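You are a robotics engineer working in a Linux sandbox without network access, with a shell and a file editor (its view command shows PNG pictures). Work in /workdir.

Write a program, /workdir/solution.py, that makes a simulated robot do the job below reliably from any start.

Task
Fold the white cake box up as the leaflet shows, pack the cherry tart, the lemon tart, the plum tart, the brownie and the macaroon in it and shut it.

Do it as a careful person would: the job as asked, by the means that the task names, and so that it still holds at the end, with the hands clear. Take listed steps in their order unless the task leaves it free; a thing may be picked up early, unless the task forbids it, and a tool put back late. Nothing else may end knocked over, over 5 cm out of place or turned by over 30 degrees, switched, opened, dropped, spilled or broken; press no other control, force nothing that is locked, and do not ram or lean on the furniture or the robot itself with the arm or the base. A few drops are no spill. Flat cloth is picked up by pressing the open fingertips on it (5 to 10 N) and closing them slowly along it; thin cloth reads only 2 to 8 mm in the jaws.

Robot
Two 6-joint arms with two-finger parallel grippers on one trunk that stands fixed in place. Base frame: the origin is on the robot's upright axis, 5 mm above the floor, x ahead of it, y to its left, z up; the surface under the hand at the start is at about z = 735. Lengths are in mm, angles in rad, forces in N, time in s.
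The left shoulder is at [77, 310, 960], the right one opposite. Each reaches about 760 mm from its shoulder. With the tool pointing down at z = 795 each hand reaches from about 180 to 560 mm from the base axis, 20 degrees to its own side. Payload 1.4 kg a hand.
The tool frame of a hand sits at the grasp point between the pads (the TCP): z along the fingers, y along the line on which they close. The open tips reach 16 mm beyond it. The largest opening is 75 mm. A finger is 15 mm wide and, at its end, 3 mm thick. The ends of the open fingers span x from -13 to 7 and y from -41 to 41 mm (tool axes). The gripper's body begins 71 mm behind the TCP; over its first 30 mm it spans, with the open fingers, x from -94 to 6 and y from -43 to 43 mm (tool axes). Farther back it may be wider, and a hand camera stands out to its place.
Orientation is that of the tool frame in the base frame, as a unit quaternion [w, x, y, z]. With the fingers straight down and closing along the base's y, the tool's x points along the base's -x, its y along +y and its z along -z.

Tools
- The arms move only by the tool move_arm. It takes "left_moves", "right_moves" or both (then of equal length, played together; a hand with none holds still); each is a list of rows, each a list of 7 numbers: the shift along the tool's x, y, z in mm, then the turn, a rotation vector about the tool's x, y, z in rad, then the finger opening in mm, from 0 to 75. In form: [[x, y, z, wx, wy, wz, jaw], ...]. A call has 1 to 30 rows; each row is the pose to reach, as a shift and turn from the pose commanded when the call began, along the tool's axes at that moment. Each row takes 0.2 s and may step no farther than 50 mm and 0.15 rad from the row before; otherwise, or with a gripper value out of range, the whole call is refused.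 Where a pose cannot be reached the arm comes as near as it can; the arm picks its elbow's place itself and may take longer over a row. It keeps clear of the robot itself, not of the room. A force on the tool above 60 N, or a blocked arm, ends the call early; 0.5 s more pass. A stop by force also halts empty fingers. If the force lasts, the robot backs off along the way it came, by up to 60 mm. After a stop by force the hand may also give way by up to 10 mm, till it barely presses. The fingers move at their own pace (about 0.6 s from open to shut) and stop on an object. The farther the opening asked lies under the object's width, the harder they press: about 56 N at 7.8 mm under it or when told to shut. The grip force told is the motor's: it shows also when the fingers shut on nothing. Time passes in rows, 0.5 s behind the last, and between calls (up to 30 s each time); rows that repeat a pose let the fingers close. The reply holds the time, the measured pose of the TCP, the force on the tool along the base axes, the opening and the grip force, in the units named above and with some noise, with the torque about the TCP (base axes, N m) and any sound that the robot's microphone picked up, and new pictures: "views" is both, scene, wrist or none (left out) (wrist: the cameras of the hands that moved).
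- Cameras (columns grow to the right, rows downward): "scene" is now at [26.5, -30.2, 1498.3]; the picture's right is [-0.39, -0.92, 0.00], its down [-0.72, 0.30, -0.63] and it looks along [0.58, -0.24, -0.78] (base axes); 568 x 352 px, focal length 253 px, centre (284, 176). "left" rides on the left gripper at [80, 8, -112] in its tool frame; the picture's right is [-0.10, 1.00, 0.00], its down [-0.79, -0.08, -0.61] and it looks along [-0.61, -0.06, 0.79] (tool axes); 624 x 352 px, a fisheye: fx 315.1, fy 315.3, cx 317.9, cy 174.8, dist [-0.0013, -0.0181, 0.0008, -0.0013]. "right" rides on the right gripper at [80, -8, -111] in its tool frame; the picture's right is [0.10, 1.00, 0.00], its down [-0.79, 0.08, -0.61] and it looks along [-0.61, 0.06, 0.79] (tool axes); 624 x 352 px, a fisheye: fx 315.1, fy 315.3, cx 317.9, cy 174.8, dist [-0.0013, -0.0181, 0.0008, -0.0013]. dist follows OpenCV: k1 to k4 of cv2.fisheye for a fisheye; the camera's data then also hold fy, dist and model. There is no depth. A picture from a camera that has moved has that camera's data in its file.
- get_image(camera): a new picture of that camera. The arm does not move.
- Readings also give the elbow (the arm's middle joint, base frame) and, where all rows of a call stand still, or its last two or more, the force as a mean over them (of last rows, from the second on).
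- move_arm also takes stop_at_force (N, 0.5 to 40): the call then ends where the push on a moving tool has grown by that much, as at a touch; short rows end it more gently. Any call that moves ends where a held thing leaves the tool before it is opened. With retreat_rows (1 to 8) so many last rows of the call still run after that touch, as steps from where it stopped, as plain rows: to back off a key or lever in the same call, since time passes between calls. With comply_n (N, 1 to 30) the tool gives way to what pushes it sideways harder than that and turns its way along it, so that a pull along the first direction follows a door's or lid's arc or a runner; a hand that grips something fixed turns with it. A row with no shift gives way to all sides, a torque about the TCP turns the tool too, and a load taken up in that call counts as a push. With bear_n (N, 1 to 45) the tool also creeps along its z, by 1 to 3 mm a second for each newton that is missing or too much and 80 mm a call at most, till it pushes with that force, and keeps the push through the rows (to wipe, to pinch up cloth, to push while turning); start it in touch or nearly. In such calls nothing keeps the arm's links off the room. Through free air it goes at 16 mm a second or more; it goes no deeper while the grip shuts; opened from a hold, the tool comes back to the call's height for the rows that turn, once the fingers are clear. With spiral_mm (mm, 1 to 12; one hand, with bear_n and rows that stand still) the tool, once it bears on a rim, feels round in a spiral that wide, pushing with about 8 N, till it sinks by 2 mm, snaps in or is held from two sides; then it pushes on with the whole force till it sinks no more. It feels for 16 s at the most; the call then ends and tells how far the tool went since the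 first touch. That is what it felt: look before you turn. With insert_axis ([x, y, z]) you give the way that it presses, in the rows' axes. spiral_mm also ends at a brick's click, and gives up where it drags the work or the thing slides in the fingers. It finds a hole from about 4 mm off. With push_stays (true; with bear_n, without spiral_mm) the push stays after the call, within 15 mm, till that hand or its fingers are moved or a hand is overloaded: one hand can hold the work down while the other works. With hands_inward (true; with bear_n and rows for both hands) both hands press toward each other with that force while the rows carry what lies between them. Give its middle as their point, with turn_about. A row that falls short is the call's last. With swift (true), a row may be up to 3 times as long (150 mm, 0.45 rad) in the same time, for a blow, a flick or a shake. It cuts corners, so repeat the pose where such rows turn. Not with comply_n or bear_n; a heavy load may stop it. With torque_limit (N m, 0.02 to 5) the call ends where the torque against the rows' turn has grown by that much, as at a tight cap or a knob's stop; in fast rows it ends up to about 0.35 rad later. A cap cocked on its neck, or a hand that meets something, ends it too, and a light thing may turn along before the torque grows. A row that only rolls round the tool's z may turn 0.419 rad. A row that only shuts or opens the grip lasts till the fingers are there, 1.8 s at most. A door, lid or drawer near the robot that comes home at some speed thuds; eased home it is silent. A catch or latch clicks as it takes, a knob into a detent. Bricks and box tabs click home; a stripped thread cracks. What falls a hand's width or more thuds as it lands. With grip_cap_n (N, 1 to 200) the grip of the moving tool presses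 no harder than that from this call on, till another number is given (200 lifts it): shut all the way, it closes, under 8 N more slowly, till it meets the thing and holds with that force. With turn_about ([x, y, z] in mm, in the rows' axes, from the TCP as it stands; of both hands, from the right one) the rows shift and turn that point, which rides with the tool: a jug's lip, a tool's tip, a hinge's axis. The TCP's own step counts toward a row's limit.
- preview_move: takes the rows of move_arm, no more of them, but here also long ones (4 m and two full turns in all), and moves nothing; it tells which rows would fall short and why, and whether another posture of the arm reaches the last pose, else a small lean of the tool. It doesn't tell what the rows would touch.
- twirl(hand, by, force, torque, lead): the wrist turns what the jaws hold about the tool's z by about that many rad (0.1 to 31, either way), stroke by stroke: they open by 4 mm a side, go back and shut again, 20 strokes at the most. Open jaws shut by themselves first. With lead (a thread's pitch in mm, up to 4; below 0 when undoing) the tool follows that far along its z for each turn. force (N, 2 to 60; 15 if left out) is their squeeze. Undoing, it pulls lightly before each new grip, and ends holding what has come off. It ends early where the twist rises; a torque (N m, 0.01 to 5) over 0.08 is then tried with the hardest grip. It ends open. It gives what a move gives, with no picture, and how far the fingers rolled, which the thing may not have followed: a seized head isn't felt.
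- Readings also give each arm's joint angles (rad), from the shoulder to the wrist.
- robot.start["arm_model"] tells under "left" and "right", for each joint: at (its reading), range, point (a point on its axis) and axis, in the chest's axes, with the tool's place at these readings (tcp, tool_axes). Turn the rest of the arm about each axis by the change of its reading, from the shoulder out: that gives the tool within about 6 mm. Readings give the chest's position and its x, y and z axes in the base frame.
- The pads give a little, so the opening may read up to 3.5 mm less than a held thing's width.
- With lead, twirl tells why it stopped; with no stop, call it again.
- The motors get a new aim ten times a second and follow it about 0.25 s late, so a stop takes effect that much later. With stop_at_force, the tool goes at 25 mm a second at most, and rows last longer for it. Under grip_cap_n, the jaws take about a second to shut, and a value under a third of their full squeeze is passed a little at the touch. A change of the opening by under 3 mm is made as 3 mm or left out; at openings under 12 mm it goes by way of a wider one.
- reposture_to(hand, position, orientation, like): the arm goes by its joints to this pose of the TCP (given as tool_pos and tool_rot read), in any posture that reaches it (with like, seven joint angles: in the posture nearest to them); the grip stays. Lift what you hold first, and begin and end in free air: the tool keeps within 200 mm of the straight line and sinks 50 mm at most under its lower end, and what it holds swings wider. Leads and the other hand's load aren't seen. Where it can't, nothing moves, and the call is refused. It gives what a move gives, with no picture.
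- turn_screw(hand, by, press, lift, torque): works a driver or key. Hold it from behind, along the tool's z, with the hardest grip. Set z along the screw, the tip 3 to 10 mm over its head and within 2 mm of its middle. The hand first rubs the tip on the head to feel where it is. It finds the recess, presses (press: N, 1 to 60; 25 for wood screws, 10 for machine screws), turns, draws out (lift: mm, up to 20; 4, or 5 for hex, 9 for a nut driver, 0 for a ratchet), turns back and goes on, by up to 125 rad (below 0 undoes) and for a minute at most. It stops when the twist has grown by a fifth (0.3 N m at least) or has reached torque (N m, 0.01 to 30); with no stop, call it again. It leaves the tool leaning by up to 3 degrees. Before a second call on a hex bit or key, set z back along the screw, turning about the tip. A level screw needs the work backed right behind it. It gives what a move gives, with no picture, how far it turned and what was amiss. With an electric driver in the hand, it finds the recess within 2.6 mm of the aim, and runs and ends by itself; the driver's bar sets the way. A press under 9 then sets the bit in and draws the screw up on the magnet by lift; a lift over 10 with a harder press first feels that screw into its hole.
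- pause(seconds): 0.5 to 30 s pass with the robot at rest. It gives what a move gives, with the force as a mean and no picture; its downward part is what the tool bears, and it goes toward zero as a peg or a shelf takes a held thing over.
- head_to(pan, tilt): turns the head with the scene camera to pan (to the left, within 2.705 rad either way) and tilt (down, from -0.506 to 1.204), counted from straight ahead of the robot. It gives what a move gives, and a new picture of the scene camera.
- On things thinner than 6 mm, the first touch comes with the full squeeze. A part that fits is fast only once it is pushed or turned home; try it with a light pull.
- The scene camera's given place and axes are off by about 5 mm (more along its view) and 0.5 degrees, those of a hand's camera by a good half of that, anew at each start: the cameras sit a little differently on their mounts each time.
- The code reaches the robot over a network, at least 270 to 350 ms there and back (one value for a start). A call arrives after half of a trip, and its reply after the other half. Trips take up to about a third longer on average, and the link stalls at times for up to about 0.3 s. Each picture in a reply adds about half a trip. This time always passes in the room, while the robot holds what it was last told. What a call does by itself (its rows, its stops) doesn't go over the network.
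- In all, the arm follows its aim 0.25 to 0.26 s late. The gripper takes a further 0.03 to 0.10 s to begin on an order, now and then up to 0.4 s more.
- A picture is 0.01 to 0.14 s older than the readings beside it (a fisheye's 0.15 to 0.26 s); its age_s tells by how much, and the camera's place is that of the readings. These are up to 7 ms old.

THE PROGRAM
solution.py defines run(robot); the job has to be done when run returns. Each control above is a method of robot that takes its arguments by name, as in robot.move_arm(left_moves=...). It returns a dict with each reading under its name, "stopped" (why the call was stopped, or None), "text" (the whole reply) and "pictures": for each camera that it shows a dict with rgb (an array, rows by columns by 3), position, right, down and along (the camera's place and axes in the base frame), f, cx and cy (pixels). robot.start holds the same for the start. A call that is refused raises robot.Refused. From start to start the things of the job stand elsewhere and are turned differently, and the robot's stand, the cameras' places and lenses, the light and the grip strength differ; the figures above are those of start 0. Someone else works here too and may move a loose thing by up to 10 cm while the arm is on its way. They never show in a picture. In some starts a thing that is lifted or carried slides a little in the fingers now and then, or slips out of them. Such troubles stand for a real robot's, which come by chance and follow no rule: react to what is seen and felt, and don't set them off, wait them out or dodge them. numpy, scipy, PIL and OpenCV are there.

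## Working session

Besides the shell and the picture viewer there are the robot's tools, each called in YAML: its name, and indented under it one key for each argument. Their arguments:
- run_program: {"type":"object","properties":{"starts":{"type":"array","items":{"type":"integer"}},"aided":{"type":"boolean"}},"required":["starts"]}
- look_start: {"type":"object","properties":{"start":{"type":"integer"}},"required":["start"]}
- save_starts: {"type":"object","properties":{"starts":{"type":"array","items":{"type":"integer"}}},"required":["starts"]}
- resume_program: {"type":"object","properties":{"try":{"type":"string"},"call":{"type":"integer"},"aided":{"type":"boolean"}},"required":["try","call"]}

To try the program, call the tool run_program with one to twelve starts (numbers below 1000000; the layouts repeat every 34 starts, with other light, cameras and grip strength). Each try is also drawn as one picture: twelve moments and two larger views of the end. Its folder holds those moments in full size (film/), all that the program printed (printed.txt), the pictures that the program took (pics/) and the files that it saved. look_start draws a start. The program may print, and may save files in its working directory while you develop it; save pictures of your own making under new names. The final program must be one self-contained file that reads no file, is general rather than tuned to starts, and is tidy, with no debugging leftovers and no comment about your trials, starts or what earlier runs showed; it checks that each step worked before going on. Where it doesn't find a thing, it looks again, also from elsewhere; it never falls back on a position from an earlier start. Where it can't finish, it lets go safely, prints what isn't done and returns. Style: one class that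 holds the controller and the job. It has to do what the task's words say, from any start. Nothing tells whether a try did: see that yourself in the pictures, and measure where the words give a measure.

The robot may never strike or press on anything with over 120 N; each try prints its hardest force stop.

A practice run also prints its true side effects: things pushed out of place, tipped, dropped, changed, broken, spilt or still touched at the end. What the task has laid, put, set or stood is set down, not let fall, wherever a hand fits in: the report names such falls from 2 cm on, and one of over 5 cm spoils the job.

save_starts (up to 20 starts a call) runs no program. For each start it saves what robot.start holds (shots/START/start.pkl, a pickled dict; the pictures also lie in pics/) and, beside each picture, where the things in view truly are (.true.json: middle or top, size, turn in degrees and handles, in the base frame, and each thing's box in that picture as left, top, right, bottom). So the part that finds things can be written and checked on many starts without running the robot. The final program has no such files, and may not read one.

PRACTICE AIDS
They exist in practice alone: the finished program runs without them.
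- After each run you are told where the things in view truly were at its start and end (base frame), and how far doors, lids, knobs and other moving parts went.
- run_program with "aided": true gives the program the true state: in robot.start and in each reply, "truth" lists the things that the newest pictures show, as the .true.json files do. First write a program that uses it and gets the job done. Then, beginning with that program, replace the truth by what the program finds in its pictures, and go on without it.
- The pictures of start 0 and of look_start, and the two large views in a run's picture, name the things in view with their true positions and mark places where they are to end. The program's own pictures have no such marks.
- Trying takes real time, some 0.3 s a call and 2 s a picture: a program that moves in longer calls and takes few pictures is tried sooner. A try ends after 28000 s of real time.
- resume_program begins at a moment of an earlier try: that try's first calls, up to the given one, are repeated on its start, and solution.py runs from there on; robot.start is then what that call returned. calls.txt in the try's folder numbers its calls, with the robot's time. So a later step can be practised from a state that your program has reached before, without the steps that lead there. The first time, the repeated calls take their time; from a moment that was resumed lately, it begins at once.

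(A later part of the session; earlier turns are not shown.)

```bash
cd /workdir/dev; cat p7_shut.py
```

```text
    # ------------------------------------------------------------------ shutting

    def behind(self, stance, point, lean=60, force=(0, 0), finger=1):
        """The lower (1) or upper (-1) fingertip of a wide open hand at a point (out, up) from the back crease."""
        return self.fingertip(self.crease('back'), stance, point, -lean, 75, force, finger * 37.5)

    def before(self, stance, point):
        """The tip of a shut hand at a point (out, up) from the front crease."""
        return self.fingertip(self.crease('front'), stance, point, -45, 0)

    def tucking(self, stance, point, force=(0, 0)):
        """The outer fingertip at a point (out, up) from the front crease, the inner one placed to keep the lid down."""
        return self.fingertip(self.crease('front'), stance, point, -28, 36, force, 18)

    def on_lid(self, stance, height, jaw, press=0.):
        """The inner fingertip at a height over the front of the lid, the outer one clear of it."""
        return self.fingertip(self.crease('front'), stance, (-46, height), -10, jaw, (0, -press), -jaw / 2)

    def lid_ways(self, stance):
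        """The upper finger swings the lid over while the lower one comes to stand behind the box; the hand leaves."""
        at = partial(self.behind, stance)
        arc = finer([(190, np.clip(self.angle('back') + .8 * self.angle('lid') - 8, 23, 62)), (170, 62), (80, 90)], 5)
        swing = [self.behind(stance._replace(pitch=stance.pitch + 14), polar(*arc[0]) + [45, z], finger=-1) for z in (25, 0)]
        swing += [at(polar(*point), finger=-1) for point in arc]
        swing += [at((18, 8), force=(-1.5, 0)), at((2, 5), force=(-2, -1.5)), at((2, 2), force=(-2, -4))._replace(speed=30),
                  at((2, 2), force=(-2, -18)), at((2, 2), 50, (-2, -18))]
        return swing, [at((2, 2), 52), at((20, 30), 55), at((50, 90), 50), at((90, 130), 45)]

    def shut_stances(self):
        """Stances at the front and at the back of the box, for when the board is empty."""
        points, chosen = np.vstack([self.scenery['standing'], self.scenery['board'] - 20 * UP]), {}

        def front_ways(front):
            return [self.before(front, (12, 24)), self.before(front, (35, 130)),
                    self.tucking(front, (-20, 165)), self.tucking(front, (-15, 46)), self.on_lid(front, 39, 70), self.on_lid(front, 80, 70)]

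        def room(rear):
            swing, leave = self.lid_ways(rear)
            least = self.room('right', [*swing[::3], swing[-1], leave[-1]], points)
            if least > 0:
                own, chosen[rear] = self.roomiest(self.stances(['left'], [0], (8, 18, 28, 0)),
                                                  lambda front: self.room('left', front_ways(front), points, swing[-1]))
                least = min(least, own)
            return least

        least, rear = self.roomiest(self.stances(['right'], [0], (12, 0, 22, 28)), room)
        return least, (chosen.get(rear), rear)

    def on_flap(self, distance, off=0.):
        """The point (out, up) from the front crease that lies off the flap's outer face, at a distance from its crease."""
        point = [0, PANELS['flap'][1][1] + distance, -off]
        return apply(inverse(self.crease('front')) @ self.box() @ self.panel_poses()['flap'], point)[1:]

    def tucking_tips(self):
        """Where (out, up) from the front crease the left hand's inner and outer fingertip are."""
        both = TIP + np.outer([-.5, .5], [0, self.goal['left'].jaw, 0])
        return np.array(sorted(apply(inverse(self.crease('front')) @ self.tool('left'), both)[:, 1:].tolist()))

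    def tuck(self, stance):
        """One finger bends the flap in behind the front wall, while the other keeps the lid down."""
        at, lid = partial(self.tucking, stance), partial(self.on_lid, stance)
        over = np.maximum(self.on_flap(21, 25), self.on_flap(0))
        down = [at(point, force) for point, force in (((-14, 112), (-.5, -.6)), ((-13, 85), (-2, -.8))) if point[1] < over[1] - 28]
        self.move(left=[at((35, over[1])), at(over), at(self.on_flap(21)), *down], speed=60)
        for push in range(3, 9):
            reply = self.move(left=[at((-16, 66), (-push, -.8))], speed=40, hold=3, views='both')
            self.loosen(8, 2, back=(86, 2), lid=(78, 3), flap=(88, 12))
            self.see(reply)
            root = self.on_flap(0)
            if (root + LENGTH['flap'] * unit(self.tucking_tips()[1] - root))[0] < -11.5:
                break
        else:
            raise Trouble('the flap did not bend far enough')
        for press in np.arange(2, 8, 1.2):
            self.move(left=[at((-13, 45), (-push, -press))], speed=30, hold=3)
            if self.tucking_tips()[0, 1] < 63.5:
                break
        else:
            raise Trouble('the flap did not go in behind the front wall')
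        self.move(left=[lid(60, 36, 1.5), *[lid(60, 70, 1.5)] * 3], speed=50)

    def press_lid(self, stance):
        """The finger on the lid presses it home, and rises for a look; again if it was not felt to go right down."""
        lid = partial(self.on_lid, stance, jaw=70)
        for again in range(3):
            if again:
                self.move(left=[lid(130), lid(70)], speed=80)
            for press in (6, 9):
                self.move(left=[lid(39, press=press)], speed=50, hold=3)
                height = self.tucking_tips()[0, 1]
                if height < 42:
                    break
            self.loosen(6, 2, back=(87, 2), lid=(95, 2), flap=(84, 5))
            self.see(self.move(left=[lid(39), lid(130), self.before(stance, (60, 130))], speed=70, hold=6, views='both'), 'lid')
            if height < 44 or not self.lid_level(14):
                break
        if not self.lid_level(9):
            raise Trouble('the lid did not go right down')

    def bring_down(self, front, rear):
        """One hand swings the lid over and stops the box; the other tucks the flap in."""
        at = partial(self.before, front)
        self.park(*HANDS)
        self.hover('right', lambda: self.lid_ways(rear)[0][0], 'scene')
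        self.hover('left', lambda: at((25, 60)))
        stop, (swing, leave) = [at((25, 60)), at((12, 24)), at((2, 24))], self.lid_ways(rear)
        self.move(left=stop, speed=60, hold=1)
        try:
            self.move(right=swing, speed=60, hold=2)
            self.loosen(6, 2, back=(90, 2), lid=(65, 5))
            self.see(self.move(left=[at((10, 26)), at((38, 70)), at((35, 130))], speed=80, hold=2, views='both'))
            self.tuck(front)
            self.press_lid(front)
        except Trouble:
            self.loosen(40, 8, back=(47, 6), lid=(SET * (self.angle('lid') - FLEX), 10), flap=(58, 8))
            self.move(left=[self.tucking(front, (45, 150))._replace(jaw=70.), at((60, 110)), *stop], speed=80)
            self.move(right=swing[::-1], speed=60)
            raise
        self.loosen(back=(87, 2), lid=(95, 2))
        self.see(self.move(right=leave, left=[self.goal['left']], speed=80, hold=8, views='both'), 'back', 'lid')

    def lid_level(self, within=5):
        return self.angle('back') > 80 and abs(self.angle('back') + self.angle('lid') - 182) < within

    def shut(self, choice):
        """Brings the lid down, if it is not, and sees with both hands away that it lies level and hides the pastries."""
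        if not self.lid_level():
            self.bring_down(*choice)
        self.park(*HANDS)
        view = self.views(self.call('get_image', camera='scene')['pictures'])[0]
        places = {kind: np.r_[apply(self.box(), [*points.mean(0)[:2], CARD]), 0] for kind, points in self.packed.items()}
        if not self.lid_level() or sum(self.spot(view, kind, place[None])[0] > .17 for kind, place in places.items()) > 1:
            self.loosen(back=(52, 8), lid=(48, 8), flap=(55, 10))
            raise Trouble('the lid does not stay down')
```

```bash
cd /workdir/dev; grep -n "    def " p2_see.py; sed -n '/    def loosen/,$p' p2_see.py | head -130; cat ov.py | head -50
```

```text
4:    def box(self, x=None):
8:    def angle(self, name):
11:    def panel_poses(self, x=None):
23:    def carried(name):
29:    def rim_points(locked=False):
48:    def visible_rims(self, eye, x):
72:    def camera(self, name, picture, x=None):
82:    def hand_parts(jaw):
86:    def hidden(self, name, picture):
109:    def whiteness(picture):
113:    def view_of_rims(self, name, picture, mask, x):
129:    def edges_near(white, mask, pixels, across, reach):
143:    def edge_jacobian(self, name, picture, x, index, points, pixels, across):
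162:    def fit(self, views, x, reaches, skip=()):
191:    def views(self, pictures):
195:    def loosen(self, shift=0., turn=0., **creases):
203:    def scan(self, views, x, name, highest):
205:        def merit(angle):
218:    def settle(self, views, x, changed, highest, **guess):
228:    def sound(tally, share=.45):
232:    def see(self, reply, *changed, highest=111.):
263:    def apex_near(picture, pixel, reach):
274:    def find_fingertips(self, hand, picture):
    def loosen(self, shift=0., turn=0., **creases):
        """Tells the filter that the box may have slid, or that creases are near new angles: name=(angle, spread)."""
        self.P[PLACE, PLACE] += np.array([shift, shift, np.radians(turn)]) ** 2
        for name, (angle, spread) in creases.items():
            i = CREASE[name]
            self.P[i] = self.P[:, i] = 0
            self.x[i], self.P[i, i] = angle, spread ** 2

    def scan(self, views, x, name, highest):
        """The angle of a crease at which the edges of what it carries show best."""
        def merit(angle):
            trial, total = x.copy(), -((angle - x[CREASE[name]]) / 40) ** 2
            trial[CREASE[name]] = angle
            for camera, picture, white, mask in views:
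                index, _, pixels, across, weight = self.view_of_rims(camera, picture, mask, trial)
                own = np.isin(index, self.carried(name))
                if own.any():
                    way, strength = self.edges_near(white, mask, pixels[own], across[own], 4)
                    total += weight[own] @ (strength * np.exp(-way ** 2 / (1.5 if camera == 'scene' else 6)) - .3)
            return total

        return max(np.arange(0., highest, 2), key=merit)

    def settle(self, views, x, changed, highest, **guess):
        """The fit after a scan of the changed creases, which starts from guessed angles for some of them."""
        x = x.copy()
        x[[CREASE[name] for name in guess]] = list(guess.values())
        for name in changed:
            x[CREASE[name]] = self.scan(views, x, name, highest)
            self.loosen(**{name: (x[CREASE[name]], 8 if guess else 4)})
        return self.fit(views, x, (10, 8, 6, 4, 3) if guess else (6, 4, 3))

    @staticmethod
    def sound(tally, share=.45):
        """Whether enough of the edges that should show were found."""
        return tally[0].sum() > max(25, share * tally[1].sum())

    def see(self, reply, *changed, highest=111.):
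        """Updates the filter from a reply's pictures, after the named creases have changed to angles up to the highest."""
        views = self.views(reply['pictures'])
        skip = [index for name in changed for index in self.carried(name)]
        self.loosen(4, 2)
        for name in NAMES[1:]:
            self.P[CREASE[name], CREASE[name]] += (9. if name == 'back' else 2.) * (self.angle(name) > FLAT)
        starts, unknown = [self.x], set(HANDS) & set(reply['pictures']) - self.calibrated
        for hand in unknown:
            wrist = np.eye(len(self.x))[OFFSETS[hand]][3:5]
            starts += [self.x + polar(size, angle) @ wrist for size in (.08, .16) for angle in range(0, 360, 45)]
        x, _, tally = max((self.fit(views, start, (24, 16, 10, 6, 4), skip) for start in starts), key=lambda fit: fit[2].sum(1) @ [1, -.5])
        scene = [view for view in views if view[0] == 'scene']
        if scene and tally[0].sum() < .75 * tally[1].sum():
            self.loosen(50, 20)
            for start in self.likely_states(scene[0], self.x[5] + np.radians(np.arange(-45, 46, 3)), 260, skip)[:3]:
                start = self.fit(scene, start, (12, 6), skip)[0]
                other, _, count = self.fit(views, start, (12, 8, 6, 4), skip)
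                if count.sum(1) @ [1, -.5] > tally.sum(1) @ [1, -.5] and count[0].sum() > tally[0].sum() / 2:
                    x, tally = other, count
        expected = {name: (self.angle(name), 8) for name in changed}
        guesses = [{}] + [{name: angle} for name in changed[1:] for angle in GUESSES.get(name, ())]
        fits = (self.settle(views, x, changed, highest, **guess) for guess in guesses)
        x, P, tally = max(fits, key=lambda fit: fit[2].sum(1) @ [1, -.4])
        if not self.sound(tally, .65 if unknown else .45):
            self.loosen(**expected)
            raise Trouble('the box does not look as it should')
        self.x, self.P = x, P
        return tally

    @staticmethod
    def apex_near(picture, pixel, reach):
        """The end of the dark finger that points up towards this pixel, and its contrast."""
        left, top = np.round(pixel).astype(int) - reach
        grey = cv2.resize(picture['rgb'][top:top + 2 * reach + 8, left:left + 2 * reach + 1].astype(np.float32).mean(2), None,
                          fx=4, fy=4, interpolation=cv2.INTER_CUBIC)
        dark, light = np.percentile(grey[-12:], 8), np.percentile(grey[:4 * reach], 25)
        count, labels = cv2.connectedComponents((grey < (dark + light) / 2).astype(np.uint8))
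        rows, columns = np.nonzero(labels == np.bincount(labels[-1], labels[-1] > 0, count).argmax())
        end = [columns[rows <= rows.min() + 8].mean() + .5, rows.min()]
        return np.array([left, top]) + np.array(end) / 4 - .5, (light - dark) * (rows.min() > 0)

    def find_fingertips(self, hand, picture):
        """Learns where the camera sits against the fingertips, from a picture of them over the white card."""
        self.mount[hand] = np.zeros(3)
        to_camera = inverse(self.camera(hand, picture)) @ self.tool(hand)
        tips = np.array([[6.5, s * (self.reading[hand + '_gripper_width'] / 2 + 1.9), 16] for s in (1, -1)])
        pixels = project(picture, apply(to_camera, tips))
        seen, contrast = zip(*(self.apex_near(picture, self.apex_near(picture, pixel, 28)[0], 12) for pixel in pixels))
        J = np.stack([(project(picture, apply(to_camera, tips - e)) - pixels).ravel() for e in np.eye(3)], 1)
        off = (seen - pixels).ravel()
        mount = np.linalg.solve(J.T @ J + .04 * np.eye(3), J.T @ off)
        good = min(contrast) > 40 and np.abs(J @ mount - off).max() < 1.8 and np.abs(mount).max() < 15
        self.mount[hand] = mount * good
        return good
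"""ov.py cols scale run:cam:call ... : pictures with the filter's overlay (state after the call's look); cam in capitals: no overlay"""
import sys; sys.path.insert(0,'/workdir/dev')
from logs import *
import solution as S
class R: pass
def at(L,n,after=True):
    rb=R(); rb.start=L[0][1]; st=S.__dict__.pop('STATE',None); s=S.Dev(rb); by={e['n']:(r,e) for _,r,e in L if e}
    s.__dict__.update(copy.deepcopy(by[n+1][1]['pre'])); s.goal={h:S.Way(*g) for h,g in s.goal.items()}; r,e=by[n]
    if not after: s.x,s.P,_,s.mount=copy.deepcopy(e['see'])
    s.log=[('',r,{})]
    return s,r,e
if __name__=='__main__':
    ims=[];lab=[];C={}; k=float(sys.argv[2])
    for a in sys.argv[3:]:
        run,c,ns=a.split(':'); run=runs(run.replace('_','_start'))[0]; L=C.setdefault(run,None) or load(run); C[run]=L
        for n in map(int,ns.split(',')):
            s,r,e=at(L,n)
            for cc,p in r['pictures'].items():
                if cc[0] in c.lower():
                    im=s.overlay(cc,p) if cc[0] in c else cv2.resize(p['rgb'],None,fx=2,fy=2,interpolation=cv2.INTER_CUBIC)
                    if cc=='scene':
                        u,v=(2*S.project(p,S.apply(S.inverse(s.camera(cc,p)),S.apply(s.box(),[0,30,0])))).astype(int); u=np.clip(u,240,896); v=np.clip(v,135,569); im=im[v-135:v+135,u-240:u+240]
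                    ims.append(cv2.resize(im,(int(624*k),int(352*k)),interpolation=cv2.INTER_AREA)); lab.append(f'{run[9:]} {cc[0]}{n}')
    sheet(ims,int(sys.argv[1]),'/tmp/a.png',1,lab)
```

```bash
cd /workdir/dev; ./nt.sh 168_105 385 420 | cut -c1-200 | tail -40
```

```text
391 grip 13 40.9 39.4 1.7
392 see 0.66 
394 macaroon in [409. -201.] err [-12. -4. -1. 0.] tilt 0
394 SHUT THE LID (l+1/0/8 r-1/0/22) room 21 cpu 0
397 see 0.81 ERR fearR 95/90
404 FAIL the box does not look as it should ['shut:2207', 'bring_down:2190', 'see:2336', 'see:910']
407 see 0.82 back=45 lid=17 flap=38 moved [-2.4 69.7 -22. ] ERR flap 38/59
408 see 0.69 back=42 lid=20 flap=35 ERR flap 35/59
408 SHUT THE LID (l+1/0/18 r-1/0/0) room 5 cpu 0
410 see 0.82 ERR flap 36/59
411 see 0.78 ERR flap 38/59
418 FAIL the box does not look as it should ['shut:2207', 'bring_down:2190', 'see:2336', 'see:910']
```

```bash
cd /workdir/dev; ./nt.sh 168_105 418 470 | cut -c1-200 | tail -20; cat logs.py | head -40; ls ../runs | tail -30 | tr '\n' ' '
```

```text
418 FAIL the box does not look as it should ['shut:2207', 'bring_down:2190', 'see:2336', 'see:910']
421 see 0.58 back=86 lid=94 flap=58 moved [9.5 27. 5.4] ERR lid 94/22
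424 !! heard: thud look_again
424 see 0.53 back=14 lid=69 flap=57 moved [-17.6 263.4 1.3] ERR back 14/30 ERR lid 69/18
424 FAIL a fingertip has no room to draw a thing nearer ['make_room:2350', 'make_room:1807', 'drag:2354', 'drag:1768', 'draw_box:1749', 'draw:1719']
426 see 0.71 back=29 lid=23 flap=26 
428 see 0.66 back=78 lid=100 flap=17 moved [4.9 20. -1.3] ERR back 78/33 ERR lid 100/18 ERR flap 17/59
428 FAIL the arms do not reach ['make_room:2350', 'make_room:1812']
429 END t 1706 cpu 356
import sys,pickle,glob,copy; sys.path.insert(0,'/workdir'); sys.path.insert(0,'/workdir/dev')
import numpy as np, cv2
from PIL import Image
def load(run): return pickle.load(open(f'/workdir/runs/{run}/log.pkl','rb'))
def runs(pat): return sorted(p.split('/')[-2] for p in glob.glob(f'/workdir/runs/{pat}/log.pkl'))
def sheet(ims,cols,out='/tmp/a.png',k=1,labels=None):
    ims=[cv2.resize(np.ascontiguousarray(i if i.ndim==3 else np.dstack([i]*3)).astype(np.uint8),(int(ims[0].shape[1]*k),int(ims[0].shape[0]*k)),interpolation=cv2.INTER_AREA if k<=1 else cv2.INTER_CUBIC) for i in ims]
    for i,l in zip(ims,labels or []): cv2.putText(i,str(l),(3,14),0,.5,(255,255,0),1)
    while len(ims)%cols: ims.append(ims[0]*0)
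    Image.fromarray(np.vstack([np.hstack(ims[i:i+cols]) for i in range(0,len(ims),cols)])).save(out)
164_start105 164_start108 164_start122 164_start50 165_start122 166_start122 167_start105 167_start108 167_start121 167_start122 167_start124 167_start125 167_start126 167_start127 167_start128 167_start129 167_start130 167_start26 168_start105 168_start121 168_start122 168_start130 168_start131 168_start132 168_start133 168_start134 168_start135 168_start136 168_start137 168_start138 
```

```bash
cd /workdir/dev; ./mk.sh >/dev/null; cat > /tmp/t1.py <<'EOF'
import sys; sys.path.insert(0,'/workdir/dev')
from ov import *
def wide(s,r):
    view=s.views({'scene':r['pictures']['scene']})[0]
    places=np.array([[*S.apply(s.box(),[u,v,S.CARD]),0] for u in range(-100,101,8) for v in range(-100,101,8)])
    return [round(float(s.spot(view,k,places)[0]),2) for k in S.PASTRIES]
for run in runs('16[78]*'):
    L=load(run); ns=[e['n'] for _,r,e in L if e and 'scene' in r.get('pictures',{})]
    allN=[e['n'] for _,r,e in L if e]
    pick=[n for n in ns if n+1 in allN][-1:] if '168_start105' not in run else [407,421,426]
    for n in pick:
        s,r,e=at(L,n)
        if len(s.packed)==5:
            last=[r for _,r,e in L if e and 'scene' in r.get('pictures',{})][-1] if '168_start105' not in run else r
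            print(run,n,round(s.angle('back')),round(s.angle('lid')),wide(s,last))
EOF
python /tmp/t1.py
```

```text
167_start105 424 93 89 [0.14, 0.05, 0.15, 0.02, 0.09]
167_start108 353 86 95 [0.22, 0.05, 0.26, 0.04, 0.09]
167_start121 355 86 96 [0.23, 0.05, 0.3, 0.06, 0.09]
167_start124 338 93 90 [0.3, 0.04, 0.38, 0.05, 0.08]
167_start125 369 88 94 [0.38, 0.05, 0.43, 0.09, 0.08]
167_start126 323 87 95 [0.24, 0.04, 0.35, 0.14, 0.08]
167_start128 306 88 95 [0.25, 0.04, 0.4, 0.13, 0.07]
167_start129 312 93 90 [0.27, 0.04, 0.38, 0.11, 0.07]
167_start26 306 88 94 [0.24, 0.04, 0.41, 0.14, 0.06]
168_start105 407 45 17 [0.65, 0.43, 0.51, 0.62, 0.5]
168_start105 421 86 94 [0.64, 0.43, 0.51, 0.6, 0.48]
168_start105 426 29 23 [0.71, 0.48, 0.54, 0.63, 0.52]
168_start121 403 88 94 [0.24, 0.05, 0.31, 0.06, 0.08]
168_start122 351 87 95 [0.28, 0.04, 0.37, 0.07, 0.08]
168_start130 368 87 95 [0.29, 0.04, 0.43, 0.09, 0.07]
168_start131 273 86 96 [0.22, 0.04, 0.41, 0.16, 0.06]
168_start132 364 88 94 [0.35, 0.04, 0.39, 0.08, 0.08]
168_start133 323 93 90 [0.35, 0.04, 0.43, 0.07, 0.07]
168_start136 344 84 97 [0.38, 0.04, 0.45, 0.08, 0.08]
168_start137 289 89 93 [0.22, 0.04, 0.33, 0.14, 0.07]
168_start138 290 87 95 [0.27, 0.04, 0.38, 0.09, 0.08]
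```

```bash
cd /workdir/dev; cat > /tmp/e2.py <<'EOF'
import sys; sys.path.insert(0,'/workdir/dev')
from ed import sub
sub('p7_shut.py','''    def shut(self, choice):
''','''    def pastries_show(self, reply):
        """Whether the head sees most of the pastries in or about the box."""
        view = self.views(reply['pictures'])[0]
        places = np.insert(apply(self.box(), list(product(*[range(-96, 97, 8)] * 2, [CARD]))), 3, 0, 1)
        return sum(self.spot(view, kind, places)[0] > .25 for kind in self.packed) > len(PASTRIES) / 2

    def shut(self, choice):
''')
sub('p7_shut.py','''        view = self.views(self.call('get_image', camera='scene')['pictures'])[0]
        places = {kind: np.r_[apply(self.box(), [*points.mean(0)[:2], CARD]), 0] for kind, points in self.packed.items()}
        if not self.lid_level() or sum(self.spot(view, kind, place[None])[0] > .17 for kind, place in places.items()) > 1:
''','''        if not self.lid_level() or self.pastries_show(self.call('get_image', camera='scene')):
''')
sub('p8_job.py','''        with suppress(Trouble):
            self.see(self.call('get_image', camera='scene'), *creases)
''','''        with suppress(Trouble):
            reply = self.call('get_image', camera='scene')
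            self.see(reply, *creases)
            if self.lid_level(30) and self.pastries_show(reply):
                self.loosen(40, 8, back=(47, 8), lid=(30, 10))
                self.see(reply, *creases, highest=70)
''')
sub('p2_see.py','''for angle in GUESSES.get(name, ())]''','''for angle in GUESSES.get(name, ()) if angle < highest]''')
sub('p4_fold.py','''    def upright(self, stance):
        """The room and the stance for the same hand when it stands upright over the front wall."""
        return self.roomiest([stance._replace(pitch=stance.pitch + more) for more in (0, 8, 16, 24)], lambda option: min(
            self.ease(stance.hand, self.fingertip(self.crease('front'), option, (-4, z), 0, 40)) for z in (4, 70)))
''','''    def upright(self, stance):
        """The room and the stance for the same hand when it stands upright over the front wall, which may give way."""
        return self.roomiest([stance._replace(pitch=stance.pitch + more) for more in (0, 8, 16, 24)], lambda option: min(
            self.ease(stance.hand, self.fingertip(self.crease('front'), option, point, 0, 40)) for point in ((-14, 8), (-4, 70))))
''')
sub('p4_fold.py','self.squeeze_home(stance)','self.squeeze_home(self.upright(roller)[1] or stance)')
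sub('p0_head.py','(26.5, 13, 39, 3.5), (19, 15, 39, 0), (23, 17, 39, 3.5)]','(26.5, 13, 37, 3.5), (19, 15, 37, 0), (23, 17, 37, 3.5)]')
EOF
python /tmp/e2.py; ./mk.sh; cat > /tmp/t2.py <<'EOF'
import sys; sys.path.insert(0,'/workdir/dev')
from ov import *
L=load('168_start105')
s,r,e=at(L,421)
print(s.angle('back'),s.angle('lid'),s.x[S.PLACE],s.pastries_show(r), s.lid_level(30))
s.loosen(40, 8, back=(47, 8), lid=(30, 10))
t=S.CakeBoxPacker.see(s,r,'back','lid','flap',highest=70)
print(t.sum(1),s.angle('back'),s.angle('lid'),s.angle('flap'),s.x[S.PLACE])
EOF
python /tmp/t2.py; cat fk.sh; (W=300 ./fk.sh 32 33 2>&1 | tail -12)
```

```text
85.92911098801267 93.88843368677277 [426.  -53.8   2.9] True True
[ 79.7 168.3] 67.72294851966814 7.605600579968566 22.14752296554494 [426.6 -51.4   2.9]
#!/bin/bash
# compact fake runs, two at a time
cd /workdir; export OMP_NUM_THREADS=1 OPENBLAS_NUM_THREADS=1
printf '%s\n' "$@" | xargs -P2 -I{} sh -c 'python3 dev/fake.py {} > /tmp/fk_{}.txt 2>&1'
for n in "$@"; do echo "== $n: $(grep -E 'SLIDE|BOARD|EXC|FAIL|END|Error|DRAG' /tmp/fk_$n.txt | sed 's/  */ /g' | tr '\n' ';' | cut -c1-${W:-420})"; done
== 32:  22 SLIDE [ 432.2 -156.8 206.3] -> [ 415. -175. 193.];213 SLIDE [ 415. -175. 193.] -> [415. -75. 185.];295 END t 964 cpu 46;
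== 33:  8 BOARD [641.8 120. ] -> [641.8 120. ]; 80 SLIDE [ 476.4 -205.8 158. ] -> [ 430. -200. 161.];147 SLIDE [ 430. -200. 161.] -> [430. -75. 185.];215 SLIDE [430. -75. 185.] -> [ 385. -250. 177.];231 SLIDE [ 385. -250. 177.] -> [430. -75. 185.];314 END t 1018 cpu 64;
```

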